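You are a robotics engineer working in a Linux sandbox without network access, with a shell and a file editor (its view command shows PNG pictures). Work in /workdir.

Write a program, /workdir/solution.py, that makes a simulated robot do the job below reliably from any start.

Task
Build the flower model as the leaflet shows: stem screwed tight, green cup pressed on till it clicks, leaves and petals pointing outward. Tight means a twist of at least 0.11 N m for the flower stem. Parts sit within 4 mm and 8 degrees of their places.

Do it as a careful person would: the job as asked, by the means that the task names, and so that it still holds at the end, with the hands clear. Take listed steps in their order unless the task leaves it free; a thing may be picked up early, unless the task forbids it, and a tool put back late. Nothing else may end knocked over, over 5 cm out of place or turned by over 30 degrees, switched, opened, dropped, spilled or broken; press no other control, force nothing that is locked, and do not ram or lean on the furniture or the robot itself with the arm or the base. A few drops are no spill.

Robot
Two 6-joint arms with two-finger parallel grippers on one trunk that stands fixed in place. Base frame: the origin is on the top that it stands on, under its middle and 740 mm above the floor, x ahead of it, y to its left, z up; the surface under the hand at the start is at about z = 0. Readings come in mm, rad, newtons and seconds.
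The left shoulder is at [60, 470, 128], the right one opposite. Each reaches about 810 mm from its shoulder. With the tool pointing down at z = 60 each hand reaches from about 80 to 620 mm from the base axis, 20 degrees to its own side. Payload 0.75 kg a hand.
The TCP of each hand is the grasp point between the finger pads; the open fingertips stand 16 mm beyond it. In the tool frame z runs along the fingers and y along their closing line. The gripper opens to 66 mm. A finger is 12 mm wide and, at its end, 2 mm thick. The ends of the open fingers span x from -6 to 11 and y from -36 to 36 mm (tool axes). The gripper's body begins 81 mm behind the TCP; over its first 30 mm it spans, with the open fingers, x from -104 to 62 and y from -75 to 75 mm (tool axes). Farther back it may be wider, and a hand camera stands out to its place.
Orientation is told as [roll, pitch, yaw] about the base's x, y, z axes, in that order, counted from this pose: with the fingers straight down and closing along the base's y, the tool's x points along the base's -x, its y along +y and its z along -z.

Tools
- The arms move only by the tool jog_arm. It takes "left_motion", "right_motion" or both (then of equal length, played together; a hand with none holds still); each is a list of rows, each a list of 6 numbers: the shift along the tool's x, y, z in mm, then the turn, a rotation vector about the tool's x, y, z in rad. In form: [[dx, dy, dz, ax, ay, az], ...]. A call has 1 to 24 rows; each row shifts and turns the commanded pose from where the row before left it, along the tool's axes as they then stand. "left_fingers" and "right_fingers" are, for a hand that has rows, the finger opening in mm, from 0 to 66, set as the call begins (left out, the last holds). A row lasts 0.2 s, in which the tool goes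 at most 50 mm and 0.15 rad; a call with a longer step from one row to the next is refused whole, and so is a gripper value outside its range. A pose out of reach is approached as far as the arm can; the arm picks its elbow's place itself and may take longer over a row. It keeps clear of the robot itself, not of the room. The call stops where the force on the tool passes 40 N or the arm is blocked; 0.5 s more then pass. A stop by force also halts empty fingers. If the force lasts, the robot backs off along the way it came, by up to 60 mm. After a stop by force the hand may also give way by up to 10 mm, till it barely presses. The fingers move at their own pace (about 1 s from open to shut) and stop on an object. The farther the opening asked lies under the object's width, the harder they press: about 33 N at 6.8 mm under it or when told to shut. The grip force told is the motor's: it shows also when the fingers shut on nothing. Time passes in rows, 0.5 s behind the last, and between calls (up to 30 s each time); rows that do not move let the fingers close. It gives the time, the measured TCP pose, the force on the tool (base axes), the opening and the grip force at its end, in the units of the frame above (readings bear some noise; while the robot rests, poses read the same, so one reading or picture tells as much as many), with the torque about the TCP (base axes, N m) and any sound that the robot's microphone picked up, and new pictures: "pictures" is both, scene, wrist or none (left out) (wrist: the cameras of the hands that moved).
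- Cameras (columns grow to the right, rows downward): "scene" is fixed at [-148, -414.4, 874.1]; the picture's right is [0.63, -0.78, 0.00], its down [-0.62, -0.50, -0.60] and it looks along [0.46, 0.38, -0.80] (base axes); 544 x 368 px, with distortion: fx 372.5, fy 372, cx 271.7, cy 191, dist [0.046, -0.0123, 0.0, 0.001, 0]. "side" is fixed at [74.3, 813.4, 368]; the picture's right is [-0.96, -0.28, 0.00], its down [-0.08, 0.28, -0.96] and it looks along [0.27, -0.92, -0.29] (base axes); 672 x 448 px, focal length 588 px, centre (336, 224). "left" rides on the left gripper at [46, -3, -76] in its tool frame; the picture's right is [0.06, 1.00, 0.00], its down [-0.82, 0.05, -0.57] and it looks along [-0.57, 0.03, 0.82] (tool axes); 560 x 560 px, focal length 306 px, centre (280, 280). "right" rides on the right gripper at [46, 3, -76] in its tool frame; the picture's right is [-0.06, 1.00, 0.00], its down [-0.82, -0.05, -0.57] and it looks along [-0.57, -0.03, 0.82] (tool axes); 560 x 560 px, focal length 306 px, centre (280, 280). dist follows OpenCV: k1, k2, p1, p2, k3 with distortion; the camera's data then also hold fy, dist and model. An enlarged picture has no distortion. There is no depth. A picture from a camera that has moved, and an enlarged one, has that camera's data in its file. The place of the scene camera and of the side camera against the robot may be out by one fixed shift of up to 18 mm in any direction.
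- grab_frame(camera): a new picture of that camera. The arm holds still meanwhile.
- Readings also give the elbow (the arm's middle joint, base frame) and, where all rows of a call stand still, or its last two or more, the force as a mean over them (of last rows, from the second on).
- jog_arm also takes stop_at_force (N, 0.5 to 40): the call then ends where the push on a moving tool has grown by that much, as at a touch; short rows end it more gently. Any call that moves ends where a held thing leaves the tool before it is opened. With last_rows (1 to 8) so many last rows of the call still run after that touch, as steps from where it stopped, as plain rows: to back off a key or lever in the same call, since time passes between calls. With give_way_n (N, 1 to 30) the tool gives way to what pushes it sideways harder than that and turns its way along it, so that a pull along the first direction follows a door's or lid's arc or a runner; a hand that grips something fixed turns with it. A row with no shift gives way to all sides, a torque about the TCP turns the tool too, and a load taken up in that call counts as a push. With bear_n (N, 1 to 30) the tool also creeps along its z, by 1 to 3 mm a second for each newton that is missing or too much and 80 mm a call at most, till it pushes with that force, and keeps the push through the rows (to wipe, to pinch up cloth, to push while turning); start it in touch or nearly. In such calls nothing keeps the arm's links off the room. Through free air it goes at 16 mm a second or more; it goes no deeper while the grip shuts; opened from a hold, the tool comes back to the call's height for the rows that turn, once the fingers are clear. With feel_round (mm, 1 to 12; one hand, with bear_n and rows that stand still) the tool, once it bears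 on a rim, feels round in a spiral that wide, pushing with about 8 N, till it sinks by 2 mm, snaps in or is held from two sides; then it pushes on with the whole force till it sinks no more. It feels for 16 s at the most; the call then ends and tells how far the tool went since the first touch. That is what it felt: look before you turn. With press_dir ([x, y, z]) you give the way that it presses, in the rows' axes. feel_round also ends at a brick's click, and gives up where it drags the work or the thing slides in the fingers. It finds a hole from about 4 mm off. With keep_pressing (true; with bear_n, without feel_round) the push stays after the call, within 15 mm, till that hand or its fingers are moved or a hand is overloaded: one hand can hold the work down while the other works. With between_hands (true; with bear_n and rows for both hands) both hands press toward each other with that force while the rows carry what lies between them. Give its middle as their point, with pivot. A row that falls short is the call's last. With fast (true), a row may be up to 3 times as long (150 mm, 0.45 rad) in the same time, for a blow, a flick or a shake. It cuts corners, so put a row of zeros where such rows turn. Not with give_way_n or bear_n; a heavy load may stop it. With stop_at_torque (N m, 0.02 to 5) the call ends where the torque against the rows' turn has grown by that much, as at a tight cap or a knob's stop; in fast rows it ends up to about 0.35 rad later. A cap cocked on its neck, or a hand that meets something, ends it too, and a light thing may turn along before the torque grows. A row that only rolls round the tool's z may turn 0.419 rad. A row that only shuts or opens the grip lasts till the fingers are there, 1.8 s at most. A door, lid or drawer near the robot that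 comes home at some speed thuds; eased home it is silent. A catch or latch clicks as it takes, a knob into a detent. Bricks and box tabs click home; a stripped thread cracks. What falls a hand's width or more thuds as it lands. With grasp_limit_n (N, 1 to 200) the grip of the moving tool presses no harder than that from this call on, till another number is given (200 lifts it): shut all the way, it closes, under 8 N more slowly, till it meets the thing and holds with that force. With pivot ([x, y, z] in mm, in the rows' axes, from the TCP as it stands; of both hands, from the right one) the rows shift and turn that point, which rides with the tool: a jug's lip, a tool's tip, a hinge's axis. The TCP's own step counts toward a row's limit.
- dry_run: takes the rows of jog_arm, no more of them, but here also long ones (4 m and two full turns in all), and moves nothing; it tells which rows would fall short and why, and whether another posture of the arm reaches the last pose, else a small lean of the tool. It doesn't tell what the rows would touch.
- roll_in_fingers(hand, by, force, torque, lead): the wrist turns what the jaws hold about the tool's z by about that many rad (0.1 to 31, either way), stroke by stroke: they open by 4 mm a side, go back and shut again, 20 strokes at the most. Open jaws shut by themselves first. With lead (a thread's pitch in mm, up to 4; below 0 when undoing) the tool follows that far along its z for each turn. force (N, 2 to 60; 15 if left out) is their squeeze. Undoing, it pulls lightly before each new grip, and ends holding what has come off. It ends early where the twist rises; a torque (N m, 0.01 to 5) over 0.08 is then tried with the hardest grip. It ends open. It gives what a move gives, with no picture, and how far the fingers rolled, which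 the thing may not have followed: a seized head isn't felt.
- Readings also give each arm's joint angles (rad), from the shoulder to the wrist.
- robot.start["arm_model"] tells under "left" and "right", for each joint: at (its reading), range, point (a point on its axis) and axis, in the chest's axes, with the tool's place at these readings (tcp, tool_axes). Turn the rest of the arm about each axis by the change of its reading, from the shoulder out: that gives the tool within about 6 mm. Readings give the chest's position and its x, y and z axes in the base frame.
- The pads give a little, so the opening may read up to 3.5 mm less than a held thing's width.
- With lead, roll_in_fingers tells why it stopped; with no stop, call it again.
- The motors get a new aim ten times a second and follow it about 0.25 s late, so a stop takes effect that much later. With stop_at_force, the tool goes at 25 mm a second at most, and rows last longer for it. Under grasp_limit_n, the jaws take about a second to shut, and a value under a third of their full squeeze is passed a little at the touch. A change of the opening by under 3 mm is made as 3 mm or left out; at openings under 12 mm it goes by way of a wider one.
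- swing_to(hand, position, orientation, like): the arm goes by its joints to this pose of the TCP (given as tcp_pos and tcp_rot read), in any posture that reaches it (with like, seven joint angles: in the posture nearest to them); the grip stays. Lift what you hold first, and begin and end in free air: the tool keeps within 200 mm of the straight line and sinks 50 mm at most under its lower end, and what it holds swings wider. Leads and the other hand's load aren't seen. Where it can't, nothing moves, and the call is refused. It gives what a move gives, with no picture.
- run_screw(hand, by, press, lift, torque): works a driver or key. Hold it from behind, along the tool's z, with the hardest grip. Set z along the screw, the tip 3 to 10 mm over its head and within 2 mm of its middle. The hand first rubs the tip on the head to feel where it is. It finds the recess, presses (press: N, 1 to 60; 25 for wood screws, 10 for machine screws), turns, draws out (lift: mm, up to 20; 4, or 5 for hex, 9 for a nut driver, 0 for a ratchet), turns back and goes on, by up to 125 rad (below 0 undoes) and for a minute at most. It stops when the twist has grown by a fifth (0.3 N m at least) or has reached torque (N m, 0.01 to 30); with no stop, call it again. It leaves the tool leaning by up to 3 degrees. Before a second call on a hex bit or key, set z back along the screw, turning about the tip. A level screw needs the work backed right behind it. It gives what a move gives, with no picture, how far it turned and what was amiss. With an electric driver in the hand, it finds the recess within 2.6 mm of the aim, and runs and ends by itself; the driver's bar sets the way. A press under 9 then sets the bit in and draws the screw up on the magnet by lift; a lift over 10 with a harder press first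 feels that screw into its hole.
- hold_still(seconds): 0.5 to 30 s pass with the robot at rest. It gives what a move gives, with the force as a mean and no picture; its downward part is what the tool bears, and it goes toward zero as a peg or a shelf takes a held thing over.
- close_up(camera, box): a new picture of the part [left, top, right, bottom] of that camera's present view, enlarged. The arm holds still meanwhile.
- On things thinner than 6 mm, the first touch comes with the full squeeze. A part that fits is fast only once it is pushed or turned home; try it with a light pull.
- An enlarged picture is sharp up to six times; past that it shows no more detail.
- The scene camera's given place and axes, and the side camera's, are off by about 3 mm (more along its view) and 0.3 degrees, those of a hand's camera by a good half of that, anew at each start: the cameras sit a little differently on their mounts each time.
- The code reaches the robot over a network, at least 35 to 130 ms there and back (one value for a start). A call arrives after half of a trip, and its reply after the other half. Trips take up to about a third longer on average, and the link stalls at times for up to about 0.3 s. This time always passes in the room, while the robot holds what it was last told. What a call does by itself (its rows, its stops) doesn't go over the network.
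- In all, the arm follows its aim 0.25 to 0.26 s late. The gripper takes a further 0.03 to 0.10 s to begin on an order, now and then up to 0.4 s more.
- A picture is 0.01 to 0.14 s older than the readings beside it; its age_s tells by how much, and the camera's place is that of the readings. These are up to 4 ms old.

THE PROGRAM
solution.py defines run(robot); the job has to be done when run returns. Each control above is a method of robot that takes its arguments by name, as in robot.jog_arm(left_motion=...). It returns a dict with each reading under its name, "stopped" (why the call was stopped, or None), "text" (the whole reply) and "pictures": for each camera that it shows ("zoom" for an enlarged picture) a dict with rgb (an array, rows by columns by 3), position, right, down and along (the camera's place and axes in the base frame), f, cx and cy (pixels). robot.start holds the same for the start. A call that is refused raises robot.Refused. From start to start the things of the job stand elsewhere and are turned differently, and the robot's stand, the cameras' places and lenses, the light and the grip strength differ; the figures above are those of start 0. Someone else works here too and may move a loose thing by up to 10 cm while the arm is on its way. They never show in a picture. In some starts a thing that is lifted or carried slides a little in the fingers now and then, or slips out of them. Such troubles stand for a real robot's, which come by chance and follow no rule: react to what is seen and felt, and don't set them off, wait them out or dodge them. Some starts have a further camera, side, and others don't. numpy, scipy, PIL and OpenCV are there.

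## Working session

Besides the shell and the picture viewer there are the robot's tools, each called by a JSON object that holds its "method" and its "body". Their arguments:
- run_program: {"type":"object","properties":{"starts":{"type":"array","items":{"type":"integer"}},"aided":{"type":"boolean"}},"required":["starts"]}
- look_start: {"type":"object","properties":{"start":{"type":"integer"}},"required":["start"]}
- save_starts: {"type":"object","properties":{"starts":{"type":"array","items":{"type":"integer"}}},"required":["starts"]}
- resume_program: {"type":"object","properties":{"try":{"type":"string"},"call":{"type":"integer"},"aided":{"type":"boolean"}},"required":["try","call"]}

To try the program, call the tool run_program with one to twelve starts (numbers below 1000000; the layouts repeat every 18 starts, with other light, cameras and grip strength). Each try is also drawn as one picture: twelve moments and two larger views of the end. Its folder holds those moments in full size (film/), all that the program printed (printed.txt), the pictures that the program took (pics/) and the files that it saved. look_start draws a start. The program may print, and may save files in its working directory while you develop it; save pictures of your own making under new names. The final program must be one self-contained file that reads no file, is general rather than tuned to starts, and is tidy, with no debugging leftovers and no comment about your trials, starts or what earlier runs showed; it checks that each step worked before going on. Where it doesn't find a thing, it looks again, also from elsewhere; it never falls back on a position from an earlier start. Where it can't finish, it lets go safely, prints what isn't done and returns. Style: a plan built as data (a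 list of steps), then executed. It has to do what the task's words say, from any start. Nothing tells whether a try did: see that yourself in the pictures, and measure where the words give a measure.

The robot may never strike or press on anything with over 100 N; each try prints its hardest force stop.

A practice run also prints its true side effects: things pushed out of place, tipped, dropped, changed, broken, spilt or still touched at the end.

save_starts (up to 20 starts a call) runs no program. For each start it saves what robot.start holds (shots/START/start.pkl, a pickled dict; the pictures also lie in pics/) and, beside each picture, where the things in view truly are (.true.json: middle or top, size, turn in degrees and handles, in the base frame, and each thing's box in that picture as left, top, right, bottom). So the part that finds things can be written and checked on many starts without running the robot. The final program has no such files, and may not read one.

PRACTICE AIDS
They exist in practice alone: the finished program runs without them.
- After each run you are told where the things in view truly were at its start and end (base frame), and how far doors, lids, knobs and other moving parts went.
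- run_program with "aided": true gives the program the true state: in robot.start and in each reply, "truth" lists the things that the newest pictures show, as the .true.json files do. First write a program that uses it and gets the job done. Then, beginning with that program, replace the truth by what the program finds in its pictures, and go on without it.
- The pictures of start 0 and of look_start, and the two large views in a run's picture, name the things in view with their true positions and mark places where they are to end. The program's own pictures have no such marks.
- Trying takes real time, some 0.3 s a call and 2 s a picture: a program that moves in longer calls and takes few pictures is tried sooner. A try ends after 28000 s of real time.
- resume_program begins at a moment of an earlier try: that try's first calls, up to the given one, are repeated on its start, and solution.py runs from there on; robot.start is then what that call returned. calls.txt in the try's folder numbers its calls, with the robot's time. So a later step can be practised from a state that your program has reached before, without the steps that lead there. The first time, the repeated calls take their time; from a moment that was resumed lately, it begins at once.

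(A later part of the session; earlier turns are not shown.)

```bash
cd /workdir; python3 -c "
import json,pickle,numpy as np
for i in range(18):
    d=json.load(open(f'shots/{i}/pics/000_scene.true.json'))
    s=pickle.load(open(f'shots/{i}/start.pkl','rb'))
    print('== ',i, list(s['pictures']), s['left_tcp_pos'], s['right_tcp_pos'], s['chest position'], s['arm_model']['left']['point'][1], s['pictures']['scene']['position'], s['pictures']['scene']['rgb'].shape, s['pictures']['scene']['f'],s['pictures']['left']['rgb'].shape, s['pictures']['left']['f'])
    for t in d['things']:
        print('   ',t['name'],t['centre'],t['size'],t['yaw'],t['tilt'])
"; python3 -c "
import cv2,scipy,numpy,PIL;print(cv2.__version__,scipy.__version__,numpy.__version__)
import importlib
for m in ['torch','sklearn','matplotlib','skimage','numba','mujoco']:
    try: importlib.import_module(m);print(m,'ok')
    except Exception as e: print(m,'no')
"; which gcc g++ cc
```

```text
==  0 ['scene', 'right', 'left', 'side'] [287.2, 25.7, 225.4] [401.2, -428.9, 266.4] [0.0, 0.1, 127.8] [60.0, 470.0, 0.0] [-148.  -414.4  874.1] (368, 544, 3) 372.5 (560, 560, 3) 306.4
    flower model base [338.0, -11.0, 26.0] [132.0, 132.0, 36.0] 87.0 0
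    model petal [213.0, 347.0, 5.0] [92.0, 62.0, 55.0] 25.0 33
    model petal [345.0, 284.0, 35.0] [92.0, 62.0, 55.0] -90.0 3
    model petal [430.0, 284.0, 35.0] [92.0, 62.0, 55.0] -90.0 3
    model petal [300.0, 164.0, 35.0] [92.0, 62.0, 55.0] -90.0 3
    model petal [390.0, 164.0, 35.0] [92.0, 62.0, 55.0] -90.0 3
    model leaf [460.0, -340.0, 41.0] [100.0, 44.0, 68.0] -90.0 3
    model leaf [341.0, -431.0, 3.0] [100.0, 44.0, 68.0] -166.0 35
    model stamen [253.0, -195.0, 44.0] [14.0, 14.0, 70.0] -90.0 0
    model stamen [253.0, -237.0, 44.0] [14.0, 14.0, 70.0] -90.0 0
    model stamen [253.0, -279.0, 44.0] [14.0, 14.0, 70.0] -90.0 0
    model stamen [253.0, -321.0, 44.0] [14.0, 14.0, 70.0] -90.0 0
    model stamen [253.0, -363.0, 44.0] [14.0, 14.0, 70.0] -90.0 0
    model pistil [278.0, -137.0, 47.0] [26.0, 26.0, 78.0] 37.0 0
    flower stem [305.0, -230.0, 67.0] [26.0, 26.0, 117.0] -90.0 0
    sepal cup [400.0, -195.0, 34.0] [148.0, 141.0, 51.0] -90.0 0
==  1 ['scene', 'right', 'left', 'side'] [321.1, 146.0, 269.2] [356.0, -218.0, 227.7] [0.1, 0.0, 127.9] [60.0, 470.0, 0.0] [1008.4  409.3  711.6] (368, 544, 3) 396.9 (560, 560, 3) 306.4
    flower model base [332.0, 121.0, 26.0] [132.0, 132.0, 36.0] -175.0 0
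    model petal [126.0, 320.0, 4.0] [92.0, 62.0, 55.0] -31.0 31
    model petal [343.0, 392.0, 35.0] [92.0, 62.0, 55.0] -90.0 3
    model petal [510.0, 430.0, 5.0] [92.0, 62.0, 55.0] 116.0 30
    model petal [297.0, 272.0, 35.0] [92.0, 62.0, 55.0] -90.0 3
    model petal [387.0, 272.0, 35.0] [92.0, 62.0, 55.0] -90.0 3
    model leaf [474.0, -306.0, 7.0] [100.0, 44.0, 68.0] 96.0 31
    model leaf [391.0, -233.0, 41.0] [100.0, 44.0, 68.0] -90.0 3
    model stamen [249.0, -87.0, 44.0] [14.0, 14.0, 70.0] -90.0 0
    model stamen [249.0, -129.0, 44.0] [14.0, 14.0, 70.0] -90.0 0
    model stamen [249.0, -171.0, 44.0] [14.0, 14.0, 70.0] -90.0 0
    model stamen [249.0, -213.0, 44.0] [14.0, 14.0, 70.0] -90.0 0
    model stamen [248.0, -255.0, 44.0] [14.0, 14.0, 70.0] -90.0 0
    model pistil [296.0, -249.0, 47.0] [26.0, 26.0, 78.0] -95.0 0
    flower stem [301.0, -122.0, 67.0] [26.0, 26.0, 117.0] -90.0 0
    sepal cup [396.0, -87.0, 34.0] [148.0, 141.0, 51.0] -90.0 0
==  2 ['scene', 'right', 'left', 'side'] [335.1, 107.5, 226.4] [268.6, -105.3, 273.7] [0.1, -0.1, 128.0] [60.0, 470.0, 0.0] [948.1  91.5 761.1] (368, 544, 3) 463.8 (560, 560, 3) 306.4
    flower model base [289.0, 104.0, 26.0] [132.0, 132.0, 36.0] -88.0 0
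    model petal [181.0, 284.0, 8.0] [92.0, 62.0, 55.0] 15.0 26
    model petal [321.0, 423.0, 10.0] [92.0, 62.0, 55.0] -93.0 31
    model petal [430.0, 384.0, 35.0] [92.0, 62.0, 55.0] -90.0 3
    model petal [300.0, 264.0, 35.0] [92.0, 62.0, 55.0] -90.0 3
    model petal [390.0, 264.0, 35.0] [92.0, 62.0, 55.0] -90.0 3
    model leaf [460.0, -240.0, 41.0] [100.0, 44.0, 68.0] -90.0 3
    model leaf [355.0, -308.0, 7.0] [100.0, 44.0, 68.0] 41.0 31
    model stamen [253.0, -95.0, 44.0] [14.0, 14.0, 70.0] -90.0 0
    model stamen [253.0, -137.0, 44.0] [14.0, 14.0, 70.0] -90.0 0
    model stamen [253.0, -179.0, 44.0] [14.0, 14.0, 70.0] -90.0 0
    model stamen [253.0, -221.0, 44.0] [14.0, 14.0, 70.0] -90.0 0
    model stamen [253.0, -263.0, 44.0] [14.0, 14.0, 70.0] -90.0 0
    model pistil [244.0, -45.0, 47.0] [26.0, 26.0, 78.0] 159.0 0
    flower stem [305.0, -130.0, 67.0] [26.0, 26.0, 117.0] -90.0 0
    sepal cup [406.0, -68.0, 34.0] [148.0, 141.0, 51.0] 1.0 0
==  3 ['scene', 'right', 'left', 'side'] [395.4, 469.6, 203.2] [278.6, -311.7, 338.8] [0.0, -0.0, 128.0] [60.0, 470.0, 0.0] [-210.  -462.2  802.9] (368, 544, 3) 385.0 (560, 560, 3) 306.4
    flower model base [306.0, -46.0, 26.0] [132.0, 132.0, 36.0] -90.0 0
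    model petal [194.0, 283.0, 8.0] [92.0, 62.0, 55.0] -30.0 26
    model petal [339.0, 347.0, 11.0] [92.0, 62.0, 55.0] -37.0 46
    model petal [485.0, 361.0, 8.0] [92.0, 62.0, 55.0] -89.0 26
    model petal [189.0, 155.0, 8.0] [92.0, 62.0, 55.0] 30.0 26
    model petal [386.0, 148.0, 35.0] [92.0, 62.0, 55.0] -90.0 3
    model leaf [457.0, -356.0, 41.0] [100.0, 44.0, 68.0] -90.0 3
    model leaf [392.0, -357.0, 41.0] [100.0, 44.0, 68.0] -90.0 3
    model stamen [250.0, -211.0, 44.0] [14.0, 14.0, 70.0] -90.0 0
    model stamen [250.0, -253.0, 44.0] [14.0, 14.0, 70.0] -90.0 0
    model stamen [250.0, -295.0, 44.0] [14.0, 14.0, 70.0] -90.0 0
    model stamen [250.0, -337.0, 44.0] [14.0, 14.0, 70.0] -90.0 0
    model stamen [250.0, -379.0, 44.0] [14.0, 14.0, 70.0] -90.0 0
    model pistil [251.0, -158.0, 47.0] [26.0, 26.0, 78.0] 36.0 0
    flower stem [302.0, -246.0, 67.0] [26.0, 26.0, 117.0] -90.0 0
    sepal cup [396.0, -211.0, 34.0] [148.0, 141.0, 51.0] -90.0 0
==  4 ['scene', 'right', 'left', 'side'] [349.4, 45.5, 225.4] [416.8, -382.4, 258.7] [-0.0, 0.0, 127.8] [60.0, 470.0, 0.0] [-360.   953.2 1378.5] (368, 544, 3) 506.0 (560, 560, 3) 306.4
    flower model base [323.0, -3.0, 26.0] [132.0, 132.0, 36.0] -19.0 0
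    model petal [203.0, 331.0, 6.0] [92.0, 62.0, 55.0] -112.0 34
    model petal [345.0, 284.0, 35.0] [92.0, 62.0, 55.0] -90.0 3
    model petal [467.0, 305.0, 15.0] [92.0, 62.0, 55.0] 155.0 17
    model petal [300.0, 164.0, 35.0] [92.0, 62.0, 55.0] -90.0 3
    model petal [390.0, 164.0, 35.0] [92.0, 62.0, 55.0] -90.0 3
    model leaf [460.0, -340.0, 41.0] [100.0, 44.0, 68.0] -90.0 3
    model leaf [395.0, -340.0, 41.0] [100.0, 44.0, 68.0] -90.0 3
    model stamen [253.0, -195.0, 44.0] [14.0, 14.0, 70.0] -90.0 0
    model stamen [253.0, -237.0, 44.0] [14.0, 14.0, 70.0] -90.0 0
    model stamen [253.0, -279.0, 44.0] [14.0, 14.0, 70.0] -90.0 0
    model stamen [253.0, -321.0, 44.0] [14.0, 14.0, 70.0] -90.0 0
    model stamen [253.0, -363.0, 44.0] [14.0, 14.0, 70.0] -90.0 0
    model pistil [295.0, -384.0, 47.0] [26.0, 26.0, 78.0] -88.0 0
    flower stem [305.0, -230.0, 67.0] [26.0, 26.0, 117.0] -90.0 0
    sepal cup [400.0, -195.0, 34.0] [148.0, 141.0, 51.0] -90.0 0
==  5 ['scene', 'right', 'left', 'side'] [289.2, -1.0, 228.4] [400.4, -362.2, 249.9] [0.1, -0.0, 128.0] [60.0, 470.0, 0.0] [724.9 598.4 767.1] (368, 544, 3) 330.5 (560, 560, 3) 306.4
    flower model base [311.0, 26.0, 26.0] [132.0, 132.0, 36.0] 9.0 0
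    model petal [180.0, 285.0, 8.0] [92.0, 62.0, 55.0] 2.0 26
    model petal [342.0, 288.0, 35.0] [92.0, 62.0, 55.0] -90.0 3
    model petal [482.0, 376.0, 4.0] [92.0, 62.0, 55.0] 173.0 31
    model petal [296.0, 168.0, 35.0] [92.0, 62.0, 55.0] -90.0 3
    model petal [386.0, 168.0, 35.0] [92.0, 62.0, 55.0] -90.0 3
    model leaf [478.0, -401.0, 7.0] [100.0, 44.0, 68.0] 84.0 31
    model leaf [389.0, -336.0, 41.0] [100.0, 44.0, 68.0] -90.0 3
    model stamen [248.0, -191.0, 44.0] [14.0, 14.0, 70.0] -90.0 0
    model stamen [248.0, -233.0, 44.0] [14.0, 14.0, 70.0] -90.0 0
    model stamen [247.0, -275.0, 44.0] [14.0, 14.0, 70.0] -90.0 0
    model stamen [247.0, -317.0, 44.0] [14.0, 14.0, 70.0] -90.0 0
    model stamen [247.0, -359.0, 44.0] [14.0, 14.0, 70.0] -90.0 0
    model pistil [188.0, -254.0, 47.0] [26.0, 26.0, 78.0] -133.0 0
    flower stem [300.0, -226.0, 67.0] [26.0, 26.0, 117.0] -90.0 0
    sepal cup [394.0, -191.0, 34.0] [148.0, 141.0, 51.0] -90.0 0
==  6 ['scene', 'right', 'left', 'side'] [288.0, 8.9, 225.5] [332.6, -253.0, 281.9] [0.0, -0.0, 128.0] [60.0, 470.0, 0.0] [-153.5  578.8  765.5] (368, 544, 3) 382.3 (560, 560, 3) 306.4
    flower model base [224.0, 14.0, 26.0] [132.0, 132.0, 36.0] 87.0 0
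    model petal [20.0, 270.0, 4.0] [92.0, 62.0, 55.0] -89.0 31
    model petal [228.0, 347.0, 13.0] [92.0, 62.0, 55.0] -110.0 19
    model petal [378.0, 303.0, 35.0] [92.0, 62.0, 55.0] -90.0 3
    model petal [249.0, 183.0, 35.0] [92.0, 62.0, 55.0] -90.0 3
    model petal [339.0, 183.0, 35.0] [92.0, 62.0, 55.0] -90.0 3
    model leaf [409.0, -322.0, 41.0] [100.0, 44.0, 68.0] -90.0 3
    model leaf [344.0, -322.0, 41.0] [100.0, 44.0, 68.0] -90.0 3
    model stamen [202.0, -176.0, 44.0] [14.0, 14.0, 70.0] -90.0 0
    model stamen [202.0, -218.0, 44.0] [14.0, 14.0, 70.0] -90.0 0
    model stamen [202.0, -260.0, 44.0] [14.0, 14.0, 70.0] -90.0 0
    model stamen [202.0, -302.0, 44.0] [14.0, 14.0, 70.0] -90.0 0
    model stamen [202.0, -344.0, 44.0] [14.0, 14.0, 70.0] -90.0 0
    model pistil [146.0, -268.0, 47.0] [26.0, 26.0, 78.0] 33.0 0
    flower stem [254.0, -211.0, 67.0] [26.0, 26.0, 117.0] -90.0 0
    sepal cup [348.0, -176.0, 34.0] [148.0, 141.0, 51.0] -90.0 0
==  7 ['scene', 'right', 'left', 'side'] [349.7, 40.1, 225.4] [321.5, -266.5, 227.9] [-0.1, -0.1, 128.0] [60.0, 470.0, 0.0] [821.9 314.8 895.2] (368, 544, 3) 343.4 (560, 560, 3) 306.4
    flower model base [271.0, -22.0, 26.0] [132.0, 132.0, 36.0] -19.0 0
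    model petal [194.0, 219.0, 8.0] [92.0, 62.0, 55.0] -5.0 26
    model petal [345.0, 284.0, 35.0] [92.0, 62.0, 55.0] -90.0 3
    model petal [496.0, 319.0, 5.0] [92.0, 62.0, 55.0] 106.0 29
    model petal [300.0, 164.0, 35.0] [92.0, 62.0, 55.0] -90.0 3
    model petal [390.0, 164.0, 35.0] [92.0, 62.0, 55.0] -90.0 3
    model leaf [460.0, -340.0, 41.0] [100.0, 44.0, 68.0] -90.0 3
    model leaf [395.0, -340.0, 41.0] [100.0, 44.0, 68.0] -90.0 3
    model stamen [253.0, -195.0, 44.0] [14.0, 14.0, 70.0] -90.0 0
    model stamen [253.0, -237.0, 44.0] [14.0, 14.0, 70.0] -90.0 0
    model stamen [253.0, -279.0, 44.0] [14.0, 14.0, 70.0] -90.0 0
    model stamen [253.0, -321.0, 44.0] [14.0, 14.0, 70.0] -90.0 0
    model stamen [253.0, -363.0, 44.0] [14.0, 14.0, 70.0] -90.0 0
    model pistil [220.0, -485.0, 11.0] [26.0, 26.0, 78.0] -174.0 96
    flower stem [305.0, -230.0, 67.0] [26.0, 26.0, 117.0] -90.0 0
    sepal cup [400.0, -195.0, 34.0] [148.0, 141.0, 51.0] -90.0 0
==  8 ['scene', 'right', 'left', 'side'] [347.5, 57.4, 225.4] [340.5, -315.0, 304.8] [-0.0, 0.1, 128.1] [60.0, 470.0, 0.0] [968.4  50.2 818.9] (368, 544, 3) 471.7 (560, 560, 3) 306.4
    flower model base [338.0, 14.0, 26.0] [132.0, 132.0, 36.0] -179.0 0
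    model petal [244.0, 300.0, 35.0] [92.0, 62.0, 55.0] -90.0 3
    model petal [199.0, 155.0, 8.0] [92.0, 62.0, 55.0] -4.0 26
    model petal [493.0, 365.0, 4.0] [92.0, 62.0, 55.0] 142.0 31
    model petal [284.0, 180.0, 35.0] [92.0, 62.0, 55.0] -90.0 3
    model petal [374.0, 180.0, 35.0] [92.0, 62.0, 55.0] -90.0 3
    model leaf [444.0, -324.0, 41.0] [100.0, 44.0, 68.0] -90.0 3
    model leaf [379.0, -324.0, 41.0] [100.0, 44.0, 68.0] -90.0 3
    model stamen [237.0, -179.0, 44.0] [14.0, 14.0, 70.0] -90.0 0
    model stamen [237.0, -221.0, 44.0] [14.0, 14.0, 70.0] -90.0 0
    model stamen [237.0, -263.0, 44.0] [14.0, 14.0, 70.0] -90.0 0
    model stamen [237.0, -305.0, 44.0] [14.0, 14.0, 70.0] -90.0 0
    model stamen [237.0, -347.0, 44.0] [14.0, 14.0, 70.0] -90.0 0
    model pistil [199.0, -183.0, 47.0] [26.0, 26.0, 78.0] 52.0 0
    flower stem [289.0, -214.0, 67.0] [26.0, 26.0, 117.0] -90.0 0
    sepal cup [384.0, -179.0, 34.0] [148.0, 141.0, 51.0] -90.0 0
==  9 ['scene', 'right', 'left', 'side'] [331.7, 119.1, 247.7] [325.1, -136.9, 226.6] [-0.1, 0.0, 128.1] [60.0, 470.0, 0.0] [1231.5  529.2  857.1] (368, 544, 3) 506.0 (560, 560, 3) 306.4
    flower model base [290.0, 113.0, 26.0] [132.0, 132.0, 36.0] -91.0 0
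    model petal [223.0, 445.0, 7.0] [92.0, 62.0, 55.0] -146.0 28
    model petal [345.0, 384.0, 35.0] [92.0, 62.0, 55.0] -90.0 3
    model petal [430.0, 384.0, 35.0] [92.0, 62.0, 55.0] -90.0 3
    model petal [300.0, 264.0, 35.0] [92.0, 62.0, 55.0] -90.0 3
    model petal [390.0, 264.0, 35.0] [92.0, 62.0, 55.0] -90.0 3
    model leaf [460.0, -240.0, 41.0] [100.0, 44.0, 68.0] -90.0 3
    model leaf [188.0, -304.0, 3.0] [100.0, 44.0, 68.0] -67.0 35
    model stamen [253.0, -95.0, 44.0] [14.0, 14.0, 70.0] -90.0 0
    model stamen [253.0, -137.0, 44.0] [14.0, 14.0, 70.0] -90.0 0
    model stamen [253.0, -179.0, 44.0] [14.0, 14.0, 70.0] -90.0 0
    model stamen [253.0, -221.0, 44.0] [14.0, 14.0, 70.0] -90.0 0
    model stamen [253.0, -263.0, 44.0] [14.0, 14.0, 70.0] -90.0 0
    model pistil [331.0, -290.0, 47.0] [26.0, 26.0, 78.0] 173.0 0
    flower stem [305.0, -130.0, 67.0] [26.0, 26.0, 117.0] -90.0 0
    sepal cup [400.0, -95.0, 34.0] [148.0, 141.0, 51.0] -90.0 0
==  10 ['scene', 'right', 'left', 'side'] [345.5, 70.5, 225.9] [326.7, -261.1, 265.5] [0.0, 0.1, 127.9] [60.0, 470.0, 0.0] [-1003.4  1445.7  1238.1] (368, 544, 3) 506.0 (560, 560, 3) 306.4
    flower model base [363.0, 15.0, 26.0] [132.0, 132.0, 36.0] -19.0 0
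    model petal [107.0, 178.0, 4.0] [92.0, 62.0, 55.0] -91.0 31
    model petal [345.0, 284.0, 35.0] [92.0, 62.0, 55.0] -90.0 3
    model petal [497.0, 357.0, 4.0] [92.0, 62.0, 55.0] 118.0 31
    model petal [300.0, 164.0, 35.0] [92.0, 62.0, 55.0] -90.0 3
    model petal [390.0, 164.0, 35.0] [92.0, 62.0, 55.0] -90.0 3
    model leaf [460.0, -340.0, 41.0] [100.0, 44.0, 68.0] -90.0 3
    model leaf [395.0, -340.0, 41.0] [100.0, 44.0, 68.0] -90.0 3
    model stamen [253.0, -195.0, 44.0] [14.0, 14.0, 70.0] -90.0 0
    model stamen [253.0, -237.0, 44.0] [14.0, 14.0, 70.0] -90.0 0
    model stamen [253.0, -279.0, 44.0] [14.0, 14.0, 70.0] -90.0 0
    model stamen [253.0, -321.0, 44.0] [14.0, 14.0, 70.0] -90.0 0
    model stamen [253.0, -363.0, 44.0] [14.0, 14.0, 70.0] -90.0 0
    model pistil [101.0, -333.0, 11.0] [26.0, 26.0, 78.0] -88.0 96
    flower stem [305.0, -230.0, 67.0] [26.0, 26.0, 117.0] -90.0 0
    sepal cup [400.0, -195.0, 34.0] [148.0, 141.0, 51.0] -90.0 0
==  11 ['scene', 'right', 'left', 'side'] [285.6, 38.8, 271.9] [401.9, -404.0, 283.4] [0.0, -0.0, 128.1] [60.0, 470.0, 0.0] [-57.5 620.4 794.7] (368, 544, 3) 421.2 (560, 560, 3) 306.4
    flower model base [258.0, 7.0, 26.0] [132.0, 132.0, 36.0] 142.0 0
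    model petal [213.0, 323.0, 10.0] [92.0, 62.0, 55.0] -83.0 33
    model petal [320.0, 287.0, 35.0] [92.0, 62.0, 55.0] -89.0 3
    model petal [440.0, 357.0, 8.0] [92.0, 62.0, 55.0] -52.0 26
    model petal [277.0, 166.0, 35.0] [92.0, 62.0, 55.0] -89.0 3
    model petal [367.0, 168.0, 35.0] [92.0, 62.0, 55.0] -89.0 3
    model leaf [446.0, -335.0, 41.0] [100.0, 44.0, 68.0] -89.0 3
    model leaf [381.0, -336.0, 41.0] [100.0, 44.0, 68.0] -89.0 3
    model stamen [237.0, -193.0, 44.0] [14.0, 14.0, 70.0] -89.0 0
    model stamen [238.0, -235.0, 44.0] [14.0, 14.0, 70.0] -89.0 0
    model stamen [238.0, -277.0, 44.0] [14.0, 14.0, 70.0] -89.0 0
    model stamen [239.0, -319.0, 44.0] [14.0, 14.0, 70.0] -89.0 0
    model stamen [240.0, -361.0, 44.0] [14.0, 14.0, 70.0] -89.0 0
    model pistil [185.0, -251.0, 47.0] [26.0, 26.0, 78.0] 131.0 0
    flower stem [289.0, -228.0, 67.0] [26.0, 26.0, 117.0] -89.0 0
    sepal cup [383.0, -191.0, 34.0] [148.0, 141.0, 51.0] -89.0 0
==  12 ['scene', 'right', 'left', 'side'] [350.5, 38.5, 225.4] [433.5, -360.5, 227.4] [0.1, 0.0, 127.9] [60.0, 470.0, 0.0] [-273.3 -489.8  909.7] (368, 544, 3) 404.2 (560, 560, 3) 306.4
    flower model base [205.0, 15.0, 26.0] [132.0, 132.0, 36.0] -87.0 0
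    model petal [210.0, 334.0, 35.0] [92.0, 62.0, 55.0] -90.0 3
    model petal [295.0, 334.0, 35.0] [92.0, 62.0, 55.0] -90.0 3
    model petal [448.0, 409.0, 4.0] [92.0, 62.0, 55.0] 122.0 31
    model petal [250.0, 214.0, 35.0] [92.0, 62.0, 55.0] -90.0 3
    model petal [340.0, 214.0, 35.0] [92.0, 62.0, 55.0] -90.0 3
    model leaf [410.0, -290.0, 41.0] [100.0, 44.0, 68.0] -90.0 3
    model leaf [345.0, -290.0, 41.0] [100.0, 44.0, 68.0] -90.0 3
    model stamen [203.0, -145.0, 44.0] [14.0, 14.0, 70.0] -90.0 0
    model stamen [203.0, -187.0, 44.0] [14.0, 14.0, 70.0] -90.0 0
    model stamen [203.0, -229.0, 44.0] [14.0, 14.0, 70.0] -90.0 0
    model stamen [203.0, -271.0, 44.0] [14.0, 14.0, 70.0] -90.0 0
    model stamen [203.0, -313.0, 44.0] [14.0, 14.0, 70.0] -90.0 0
    model pistil [221.0, -446.0, 11.0] [26.0, 26.0, 78.0] 5.0 96
    flower stem [255.0, -180.0, 67.0] [26.0, 26.0, 117.0] -90.0 0
    sepal cup [350.0, -145.0, 34.0] [148.0, 141.0, 51.0] -90.0 0
==  13 ['scene', 'right', 'left', 'side'] [335.2, 107.9, 226.5] [344.5, -235.2, 227.3] [0.1, -0.0, 128.0] [60.0, 470.0, 0.0] [846.7 638.9 657.2] (368, 544, 3) 391.6 (560, 560, 3) 306.4
    flower model base [269.0, 67.0, 26.0] [132.0, 132.0, 36.0] -57.0 0
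    model petal [128.0, 280.0, 4.0] [92.0, 62.0, 55.0] -149.0 31
    model petal [274.0, 429.0, 15.0] [92.0, 62.0, 55.0] -137.0 17
    model petal [489.0, 372.0, 8.0] [92.0, 62.0, 55.0] 178.0 26
    model petal [291.0, 245.0, 35.0] [92.0, 62.0, 55.0] -89.0 3
    model petal [381.0, 247.0, 35.0] [92.0, 62.0, 55.0] -89.0 3
    model leaf [459.0, -257.0, 41.0] [100.0, 44.0, 68.0] -89.0 3
    model leaf [394.0, -258.0, 41.0] [100.0, 44.0, 68.0] -89.0 3
    model stamen [249.0, -114.0, 44.0] [14.0, 14.0, 70.0] -89.0 0
    model stamen [250.0, -156.0, 44.0] [14.0, 14.0, 70.0] -89.0 0
    model stamen [251.0, -198.0, 44.0] [14.0, 14.0, 70.0] -89.0 0
    model stamen [251.0, -240.0, 44.0] [14.0, 14.0, 70.0] -89.0 0
    model stamen [252.0, -282.0, 44.0] [14.0, 14.0, 70.0] -89.0 0
    model pistil [196.0, -65.0, 47.0] [26.0, 26.0, 78.0] -143.0 0
    flower stem [302.0, -149.0, 67.0] [26.0, 26.0, 117.0] -89.0 0
    sepal cup [396.0, -112.0, 34.0] [148.0, 141.0, 51.0] -89.0 0
==  14 ['scene', 'right', 'left', 'side'] [281.7, 60.0, 278.8] [338.6, -244.2, 227.7] [0.2, -0.0, 128.0] [60.0, 470.0, 0.0] [-367.6  694.4 1055.2] (368, 544, 3) 506.0 (560, 560, 3) 306.4
    flower model base [354.0, 7.0, 26.0] [132.0, 132.0, 36.0] -90.0 0
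    model petal [128.0, 319.0, 4.0] [92.0, 62.0, 55.0] -95.0 31
    model petal [345.0, 284.0, 35.0] [92.0, 62.0, 55.0] -90.0 3
    model petal [508.0, 347.0, 8.0] [92.0, 62.0, 55.0] -155.0 26
    model petal [300.0, 164.0, 35.0] [92.0, 62.0, 55.0] -90.0 3
    model petal [390.0, 164.0, 35.0] [92.0, 62.0, 55.0] -90.0 3
    model leaf [460.0, -340.0, 41.0] [100.0, 44.0, 68.0] -90.0 3
    model leaf [395.0, -340.0, 41.0] [100.0, 44.0, 68.0] -90.0 3
    model stamen [253.0, -195.0, 44.0] [14.0, 14.0, 70.0] -90.0 0
    model stamen [253.0, -237.0, 44.0] [14.0, 14.0, 70.0] -90.0 0
    model stamen [253.0, -279.0, 44.0] [14.0, 14.0, 70.0] -90.0 0
    model stamen [253.0, -321.0, 44.0] [14.0, 14.0, 70.0] -90.0 0
    model stamen [253.0, -363.0, 44.0] [14.0, 14.0, 70.0] -90.0 0
    model pistil [328.0, -386.0, 47.0] [26.0, 26.0, 78.0] -83.0 0
    flower stem [305.0, -230.0, 67.0] [26.0, 26.0, 117.0] -90.0 0
    sepal cup [400.0, -195.0, 34.0] [148.0, 141.0, 51.0] -90.0 0
==  15 ['scene', 'right', 'left', 'side'] [348.0, 53.3, 225.0] [340.7, -240.9, 227.4] [0.0, 0.1, 127.8] [60.0, 470.0, 0.0] [1050.7   56.2  758.3] (368, 544, 3) 443.7 (560, 560, 3) 306.4
    flower model base [350.0, -17.0, 26.0] [132.0, 132.0, 36.0] -12.0 0
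    model petal [199.0, 316.0, 15.0] [92.0, 62.0, 55.0] 4.0 17
    model petal [330.0, 283.0, 35.0] [92.0, 62.0, 55.0] -89.0 3
    model petal [497.0, 357.0, 4.0] [92.0, 62.0, 55.0] -72.0 31
    model petal [286.0, 163.0, 35.0] [92.0, 62.0, 55.0] -89.0 3
    model petal [376.0, 164.0, 35.0] [92.0, 62.0, 55.0] -89.0 3
    model leaf [501.0, -376.0, 3.0] [100.0, 44.0, 68.0] -108.0 35
    model leaf [329.0, -402.0, 7.0] [100.0, 44.0, 68.0] 116.0 31
    model stamen [245.0, -197.0, 44.0] [14.0, 14.0, 70.0] -89.0 0
    model stamen [245.0, -239.0, 44.0] [14.0, 14.0, 70.0] -89.0 0
    model stamen [246.0, -281.0, 44.0] [14.0, 14.0, 70.0] -89.0 0
    model stamen [247.0, -323.0, 44.0] [14.0, 14.0, 70.0] -89.0 0
    model stamen [247.0, -365.0, 44.0] [14.0, 14.0, 70.0] -89.0 0
    model pistil [211.0, -376.0, 47.0] [26.0, 26.0, 78.0] 107.0 0
    flower stem [297.0, -231.0, 67.0] [26.0, 26.0, 117.0] -89.0 0
    sepal cup [391.0, -195.0, 34.0] [148.0, 141.0, 51.0] -89.0 0
==  16 ['scene', 'right', 'left', 'side'] [349.0, 49.7, 225.2] [306.4, -175.4, 247.7] [0.0, -0.1, 128.0] [60.0, 470.0, 0.0] [-290.   502.7  763.5] (368, 544, 3) 506.0 (560, 560, 3) 306.4
    flower model base [256.0, 46.0, 26.0] [132.0, 132.0, 36.0] 87.0 0
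    model petal [258.0, 398.0, 14.0] [92.0, 62.0, 55.0] -45.0 19
    model petal [345.0, 334.0, 35.0] [92.0, 62.0, 55.0] -90.0 3
    model petal [430.0, 334.0, 35.0] [92.0, 62.0, 55.0] -90.0 3
    model petal [300.0, 214.0, 35.0] [92.0, 62.0, 55.0] -90.0 3
    model petal [390.0, 214.0, 35.0] [92.0, 62.0, 55.0] -90.0 3
    model leaf [460.0, -290.0, 41.0] [100.0, 44.0, 68.0] -90.0 3
    model leaf [395.0, -290.0, 41.0] [100.0, 44.0, 68.0] -90.0 3
    model stamen [253.0, -145.0, 44.0] [14.0, 14.0, 70.0] -90.0 0
    model stamen [253.0, -187.0, 44.0] [14.0, 14.0, 70.0] -90.0 0
    model stamen [253.0, -229.0, 44.0] [14.0, 14.0, 70.0] -90.0 0
    model stamen [253.0, -271.0, 44.0] [14.0, 14.0, 70.0] -90.0 0
    model stamen [253.0, -313.0, 44.0] [14.0, 14.0, 70.0] -90.0 0
    model pistil [196.0, -188.0, 47.0] [26.0, 26.0, 78.0] 141.0 0
    flower stem [305.0, -180.0, 67.0] [26.0, 26.0, 117.0] -90.0 0
    sepal cup [400.0, -145.0, 34.0] [148.0, 141.0, 51.0] -90.0 0
==  17 ['scene', 'right', 'left', 'side'] [286.6, 30.5, 268.9] [404.2, -283.6, 227.4] [0.1, 0.0, 128.0] [60.0, 470.0, 0.0] [1090.9  368.2 1102.3] (368, 544, 3) 489.5 (560, 560, 3) 306.4
    flower model base [263.0, 36.0, 26.0] [132.0, 132.0, 36.0] -171.0 0
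    model petal [203.0, 389.0, 11.0] [92.0, 62.0, 55.0] -54.0 35
    model petal [328.0, 335.0, 35.0] [92.0, 62.0, 55.0] -89.0 3
    model petal [523.0, 321.0, 4.0] [92.0, 62.0, 55.0] 113.0 31
    model petal [286.0, 214.0, 35.0] [92.0, 62.0, 55.0] -89.0 3
    model petal [376.0, 216.0, 35.0] [92.0, 62.0, 55.0] -89.0 3
    model leaf [523.0, -363.0, 3.0] [100.0, 44.0, 68.0] 29.0 35
    model leaf [393.0, -288.0, 41.0] [100.0, 44.0, 68.0] -89.0 3
    model stamen [248.0, -146.0, 44.0] [14.0, 14.0, 70.0] -89.0 0
    model stamen [249.0, -188.0, 44.0] [14.0, 14.0, 70.0] -89.0 0
    model stamen [250.0, -230.0, 44.0] [14.0, 14.0, 70.0] -89.0 0
    model stamen [251.0, -272.0, 44.0] [14.0, 14.0, 70.0] -89.0 0
    model stamen [252.0, -314.0, 44.0] [14.0, 14.0, 70.0] -89.0 0
    model pistil [325.0, -347.0, 47.0] [26.0, 26.0, 78.0] -175.0 0
    flower stem [301.0, -180.0, 67.0] [26.0, 26.0, 117.0] -89.0 0
    sepal cup [394.0, -142.0, 34.0] [148.0, 141.0, 51.0] -89.0 0
4.12.0 1.16.1 2.3.5
torch no
sklearn no
matplotlib no
skimage no
numba no
mujoco okwhich: no gcc in (/usr/local/sbin:/usr/local/bin:/usr/sbin:/usr/bin:/sbin:/bin)
which: no g++ in (/usr/local/sbin:/usr/local/bin:/usr/sbin:/usr/bin:/sbin:/bin)
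which: no cc in (/usr/local/sbin:/usr/local/bin:/usr/sbin:/usr/bin:/sbin:/bin)
```

```bash
cd /workdir; mkdir -p v; python3 -c "
import cv2,numpy as np
for n,(a,b) in enumerate([(0,9),(9,18)]):
    ims=[cv2.imread(f'shots/{i}/pics/000_scene.png') for i in range(a,b)]
    for i,im in zip(range(a,b),ims): cv2.putText(im,str(i),(5,25),0,0.9,(0,255,255),2)
    cv2.imwrite(f'v/scenes{n}.png',np.vstack([np.hstack(ims[k*3:k*3+3]) for k in range(3)]))
"
```

```text
(no output)
```

View /workdir/v/scenes0.png

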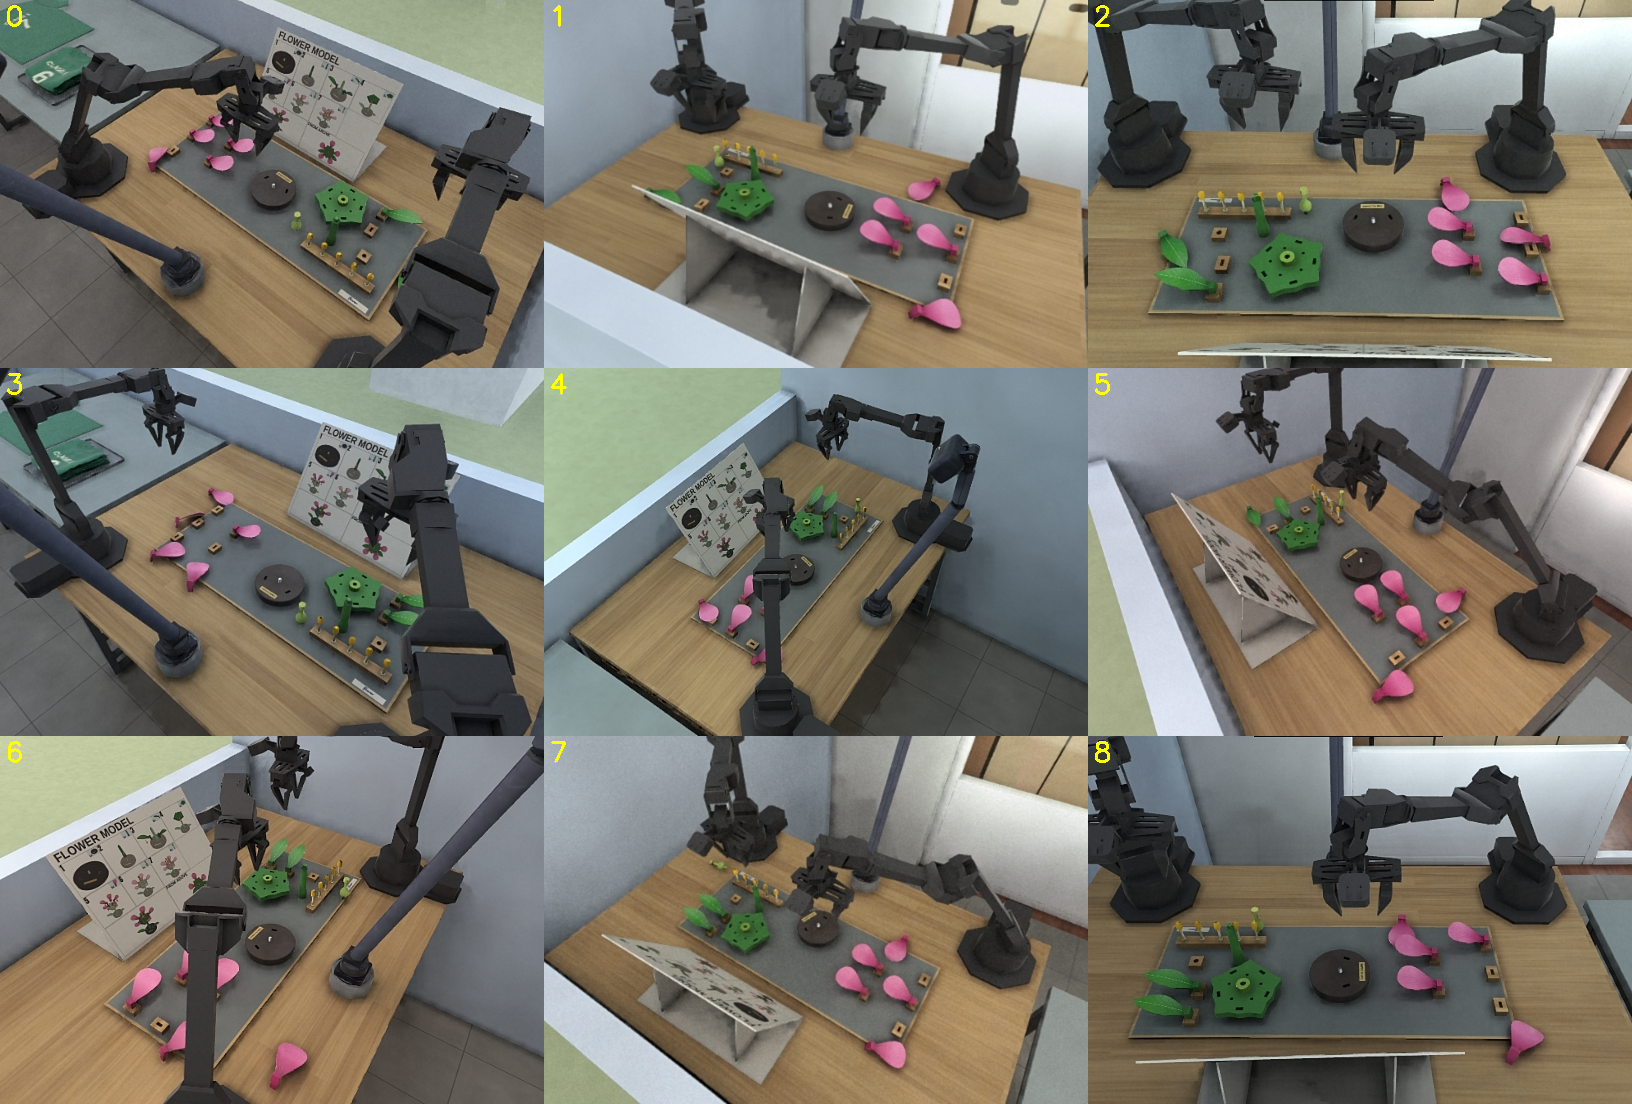

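View /workdir/v/scenes1.png

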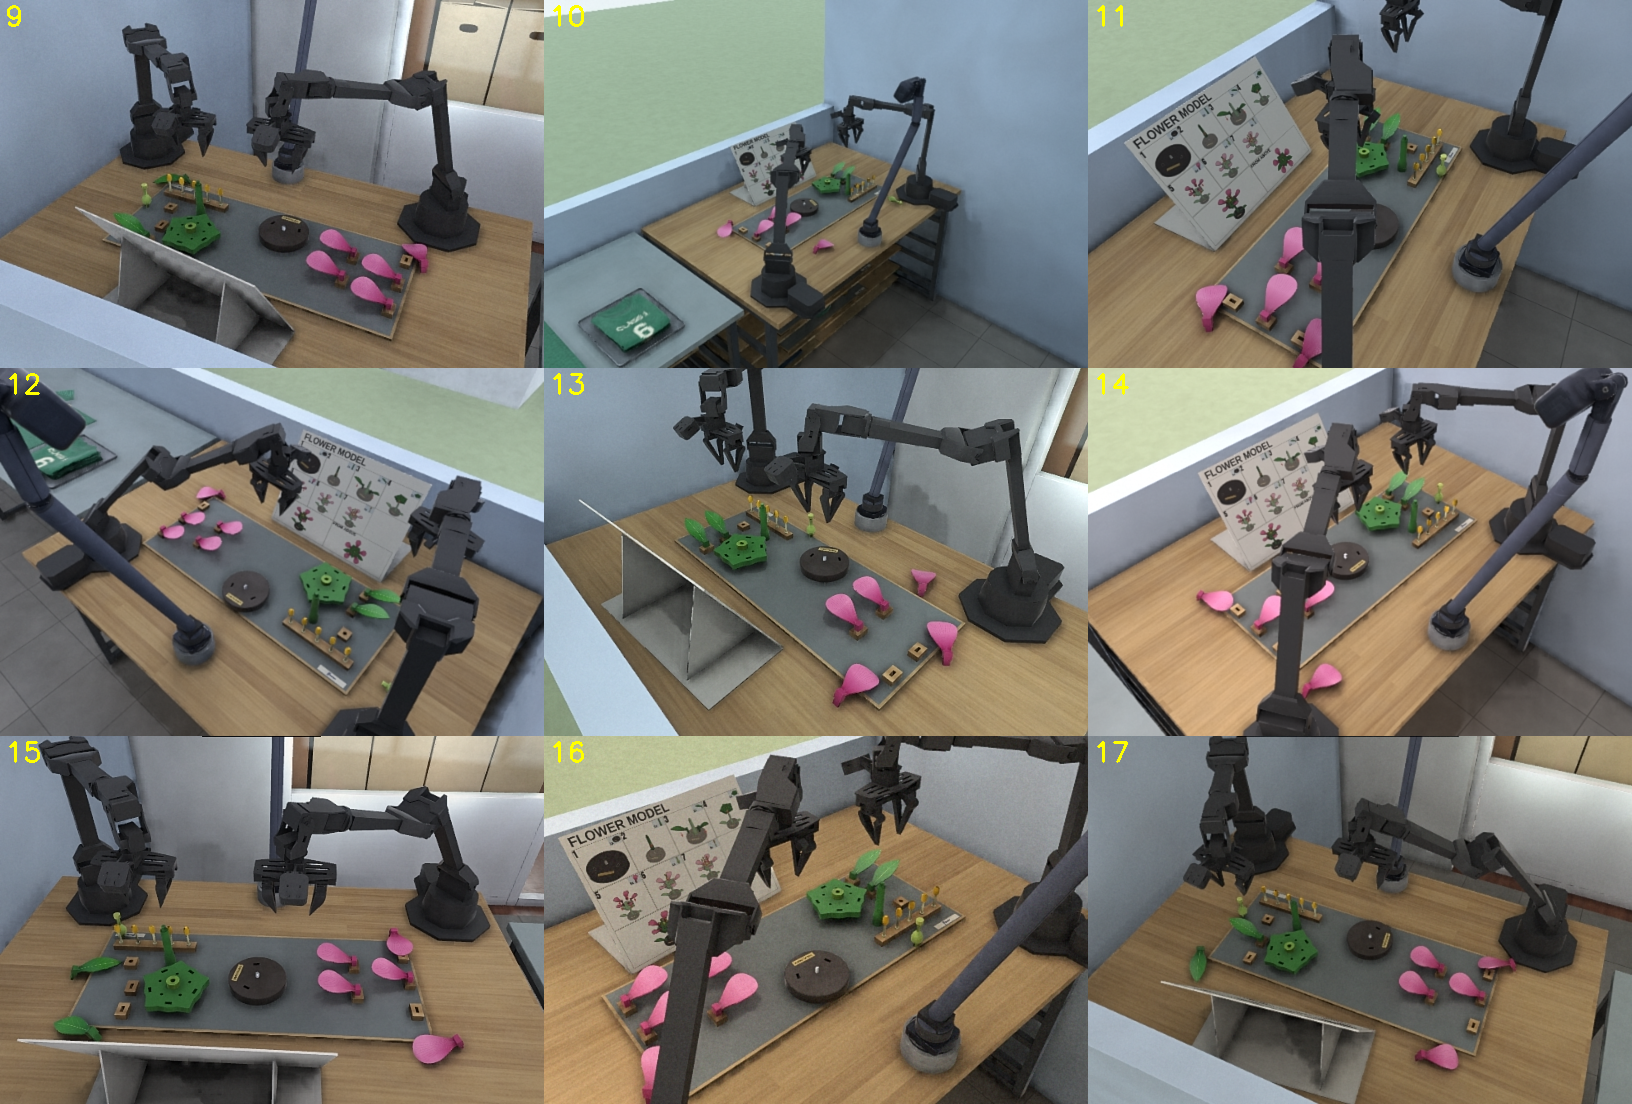

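```bash
cd /workdir; cat > solution.py <<'EOF'
import numpy as np, cv2, os, sys, time
from scipy.spatial.transform import Rotation as Rot
def run(robot):
    print(os.getcwd(), os.listdir('.'), os.path.exists('/workdir/v'), os.cpu_count())
    print([a for a in dir(robot) if not a.startswith('_')])
    print(robot.start.keys())
    print(robot.start.get('truth'))
    r=robot.close_up(camera='side',box=[0,100,120,220]); print(r['text']); print({k:v for k,v in r['pictures']['zoom'].items() if k!='rgb'}, r['pictures']['zoom']['rgb'].shape)
    r=robot.close_up(camera='side',box=[90,100,210,220])
    r=robot.close_up(camera='side',box=[30,190,250,330])
    r=robot.close_up(camera='side',box=[260,170,420,300])
    r=robot.close_up(camera='side',box=[120,260,340,400])
    r=robot.close_up(camera='left',box=[150,110,320,280]);print(r['text']); print({k:v for k,v in r['pictures']['zoom'].items() if k!='rgb'}, r['pictures']['zoom']['rgb'].shape)
    r=robot.jog_arm(left_motion=[[0,0,-20,0,-0.12,0]]*4,pictures='wrist'); print(r['text']); print(r.keys())
    r=robot.jog_arm(left_motion=[[0,0,0,0,0,0]]*4,pictures='wrist'); print(r['text'])
    r=robot.close_up(camera='left',box=[100,150,470,520])
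EOF
```

```text
(no output)
```

{"method": "run_program", "body": {"starts": [0], "aided": true}}

```text
start 0: the program ran to its end; ended at 4 s after 9 calls; force stops 0; side effects: none; picture: runs/002_start0/film.png
truly, at the start (base frame, mm): flower model base middle [338.0, -11.0, 26.0], turned 87.0 degrees; model petal middle [213.0, 347.0, 5.0], turned 25.0 degrees; model petal middle [345.0, 284.0, 35.0], turned -90.0 degrees; model petal middle [430.0, 284.0, 35.0], turned -90.0 degrees; model petal middle [300.0, 164.0, 35.0], turned -90.0 degrees; model petal middle [390.0, 164.0, 35.0], turned -90.0 degrees; model leaf middle [460.0, -340.0, 41.0], turned -90.0 degrees; model leaf middle [341.0, -431.0, 3.0], turned -166.0 degrees; model stamen middle [253.0, -195.0, 44.0], turned -90.0 degrees; model stamen middle [253.0, -237.0, 44.0], turned -90.0 degrees; model stamen middle [253.0, -279.0, 44.0], turned -90.0 degrees; model stamen middle [253.0, -321.0, 44.0], turned -90.0 degrees; model stamen middle [253.0, -363.0, 44.0], turned -90.0 degrees; model pistil middle [278.0, -137.0, 47.0], turned 37.0 degrees; flower stem middle [305.0, -230.0, 67.0], turned -90.0 degrees; sepal cup middle [400.0, -195.0, 34.0], turned -90.0 degrees
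truly, at the end (base frame, mm): flower model base middle [338.0, -11.0, 26.0], turned 87.0 degrees; model petal middle [213.0, 347.0, 5.0], turned 25.0 degrees; model petal middle [345.0, 284.0, 35.0], turned -90.0 degrees; model petal middle [430.0, 284.0, 35.0], turned -90.0 degrees; model petal middle [300.0, 164.0, 35.0], turned -90.0 degrees; model petal middle [390.0, 164.0, 35.0], turned -90.0 degrees; model leaf middle [460.0, -340.0, 41.0], turned -90.0 degrees; model leaf middle [341.0, -431.0, 3.0], turned -166.0 degrees; model stamen middle [253.0, -195.0, 44.0], turned -90.0 degrees; model stamen middle [253.0, -237.0, 44.0], turned -90.0 degrees; model stamen middle [253.0, -279.0, 44.0], turned -90.0 degrees; model stamen middle [253.0, -321.0, 44.0], turned -90.0 degrees; model stamen middle [253.0, -363.0, 44.0], turned -90.0 degrees; model pistil middle [278.0, -137.0, 47.0], turned 37.0 degrees; flower stem middle [305.0, -230.0, 67.0], turned -90.0 degrees; sepal cup middle [400.0, -195.0, 34.0], turned -90.0 degrees
3.4, 368. ]), 'right': array([-0.9606, -0.2779,  0.    ]), 'down': array([-0.0811,  0.2804, -0.9564]), 'along': array([ 0.2658, -0.9188, -0.2919]), 'f': 2195.0, 'cx': 1254.4, 'cy': 462.9, 'age_s': 0.101} (448, 672, 3)
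3.29 times; it has an f, cx and cy of its own
{'position': array([241.3,  21.7, 301.2]), 'right': array([-0.0539,  0.9985,  0.0124]), 'down': array([0.8205, 0.0372, 0.5703]), 'along': array([ 0.569 ,  0.0409, -0.8213]), 'f': 1009.2, 'cx': 428.2, 'cy': 560.0, 'age_s': 0.041} (560, 560, 3)
time: 2.0
left_tcp_pos: [271.6, 21.3, 295.9]
left_tcp_rot: [0.035, -0.466, -0.026]
left_ft_force: [3.0, -10.3, 3.2]
left_moment: [0.04, 0.1, -0.01]
left_finger_gap: 65.9
left_grasp_force: 0.1
left_joint angles: [1.307, 0.468, 0.0, 0.742, -0.468, 1.799, 1.15]
left_elbow: [109.0, 288.0, 369.3]
right_tcp_pos: [401.4, -428.8, 266.2]
right_tcp_rot: [-0.002, 0.012, 0.002]
right_ft_force: [2.8, 0.8, 0.8]
right_moment: [-0.09, 0.15, 0.02]
right_finger_gap: 65.9
right_grasp_force: 0.1
right_joint angles: [0.12, -0.035, 0.0, 1.487, 0.0, 1.705, 0.119]
right_elbow: [108.0, -464.1, 430.0]
left joints allow a turn about the tool's z of: [4.189, -1.745]
chest position: [0.0, 0.1, 127.8]
chest axes: [[1.0, 0.0, 0.0], [0.0, 1.0, 0.0], [0.0, 0.0, 1.0]]
dict_keys(['stopped', 'text', 'time', 'left_tcp_pos', 'left_tcp_rot', 'left_ft_force', 'left_moment', 'left_finger_gap', 'left_grasp_force', 'left_joint angles', 'left_elbow', 'right_tcp_pos', 'right_tcp_rot', 'right_ft_force', 'right_moment', 'right_finger_gap', 'right_grasp_force', 'right_joint angles', 'right_elbow', "left joints allow a turn about the tool's z of", 'chest position', 'chest axes', 'truth', 'pictures'])
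time: 3.4
left_tcp_pos: [271.8, 21.5, 296.4]
left_tcp_rot: [0.035, -0.466, -0.026]
left_ft_force: [0.3, -5.1, -0.3]
left_mean force: [1.16, -4.77, -0.14]
left_moment: [-0.08, 0.02, -0.04]
left_finger_gap: 65.9
left_grasp_force: 0.1
left_joint angles: [1.307, 0.468, 0.0, 0.742, -0.469, 1.799, 1.15]
left_elbow: [109.0, 288.0, 369.3]
right_tcp_pos: [401.4, -428.8, 266.2]
right_tcp_rot: [-0.002, 0.012, 0.002]
right_ft_force: [2.3, 0.4, 2.8]
right_mean force: [2.63, 0.5, 2.53]
right_moment: [-0.05, 0.15, -0.02]
right_finger_gap: 65.9
right_grasp_force: 0.1
right_joint angles: [0.12, -0.035, 0.0, 1.487, 0.0, 1.705, 0.119]
right_elbow: [108.0, -464.1, 430.0]
left joints allow a turn about the tool's z of: [4.189, -1.745]
chest position: [0.0, 0.1, 127.8]
chest axes: [[1.0, 0.0, 0.0], [0.0, 1.0, 0.0], [0.0, 0.0, 1.0]]
```

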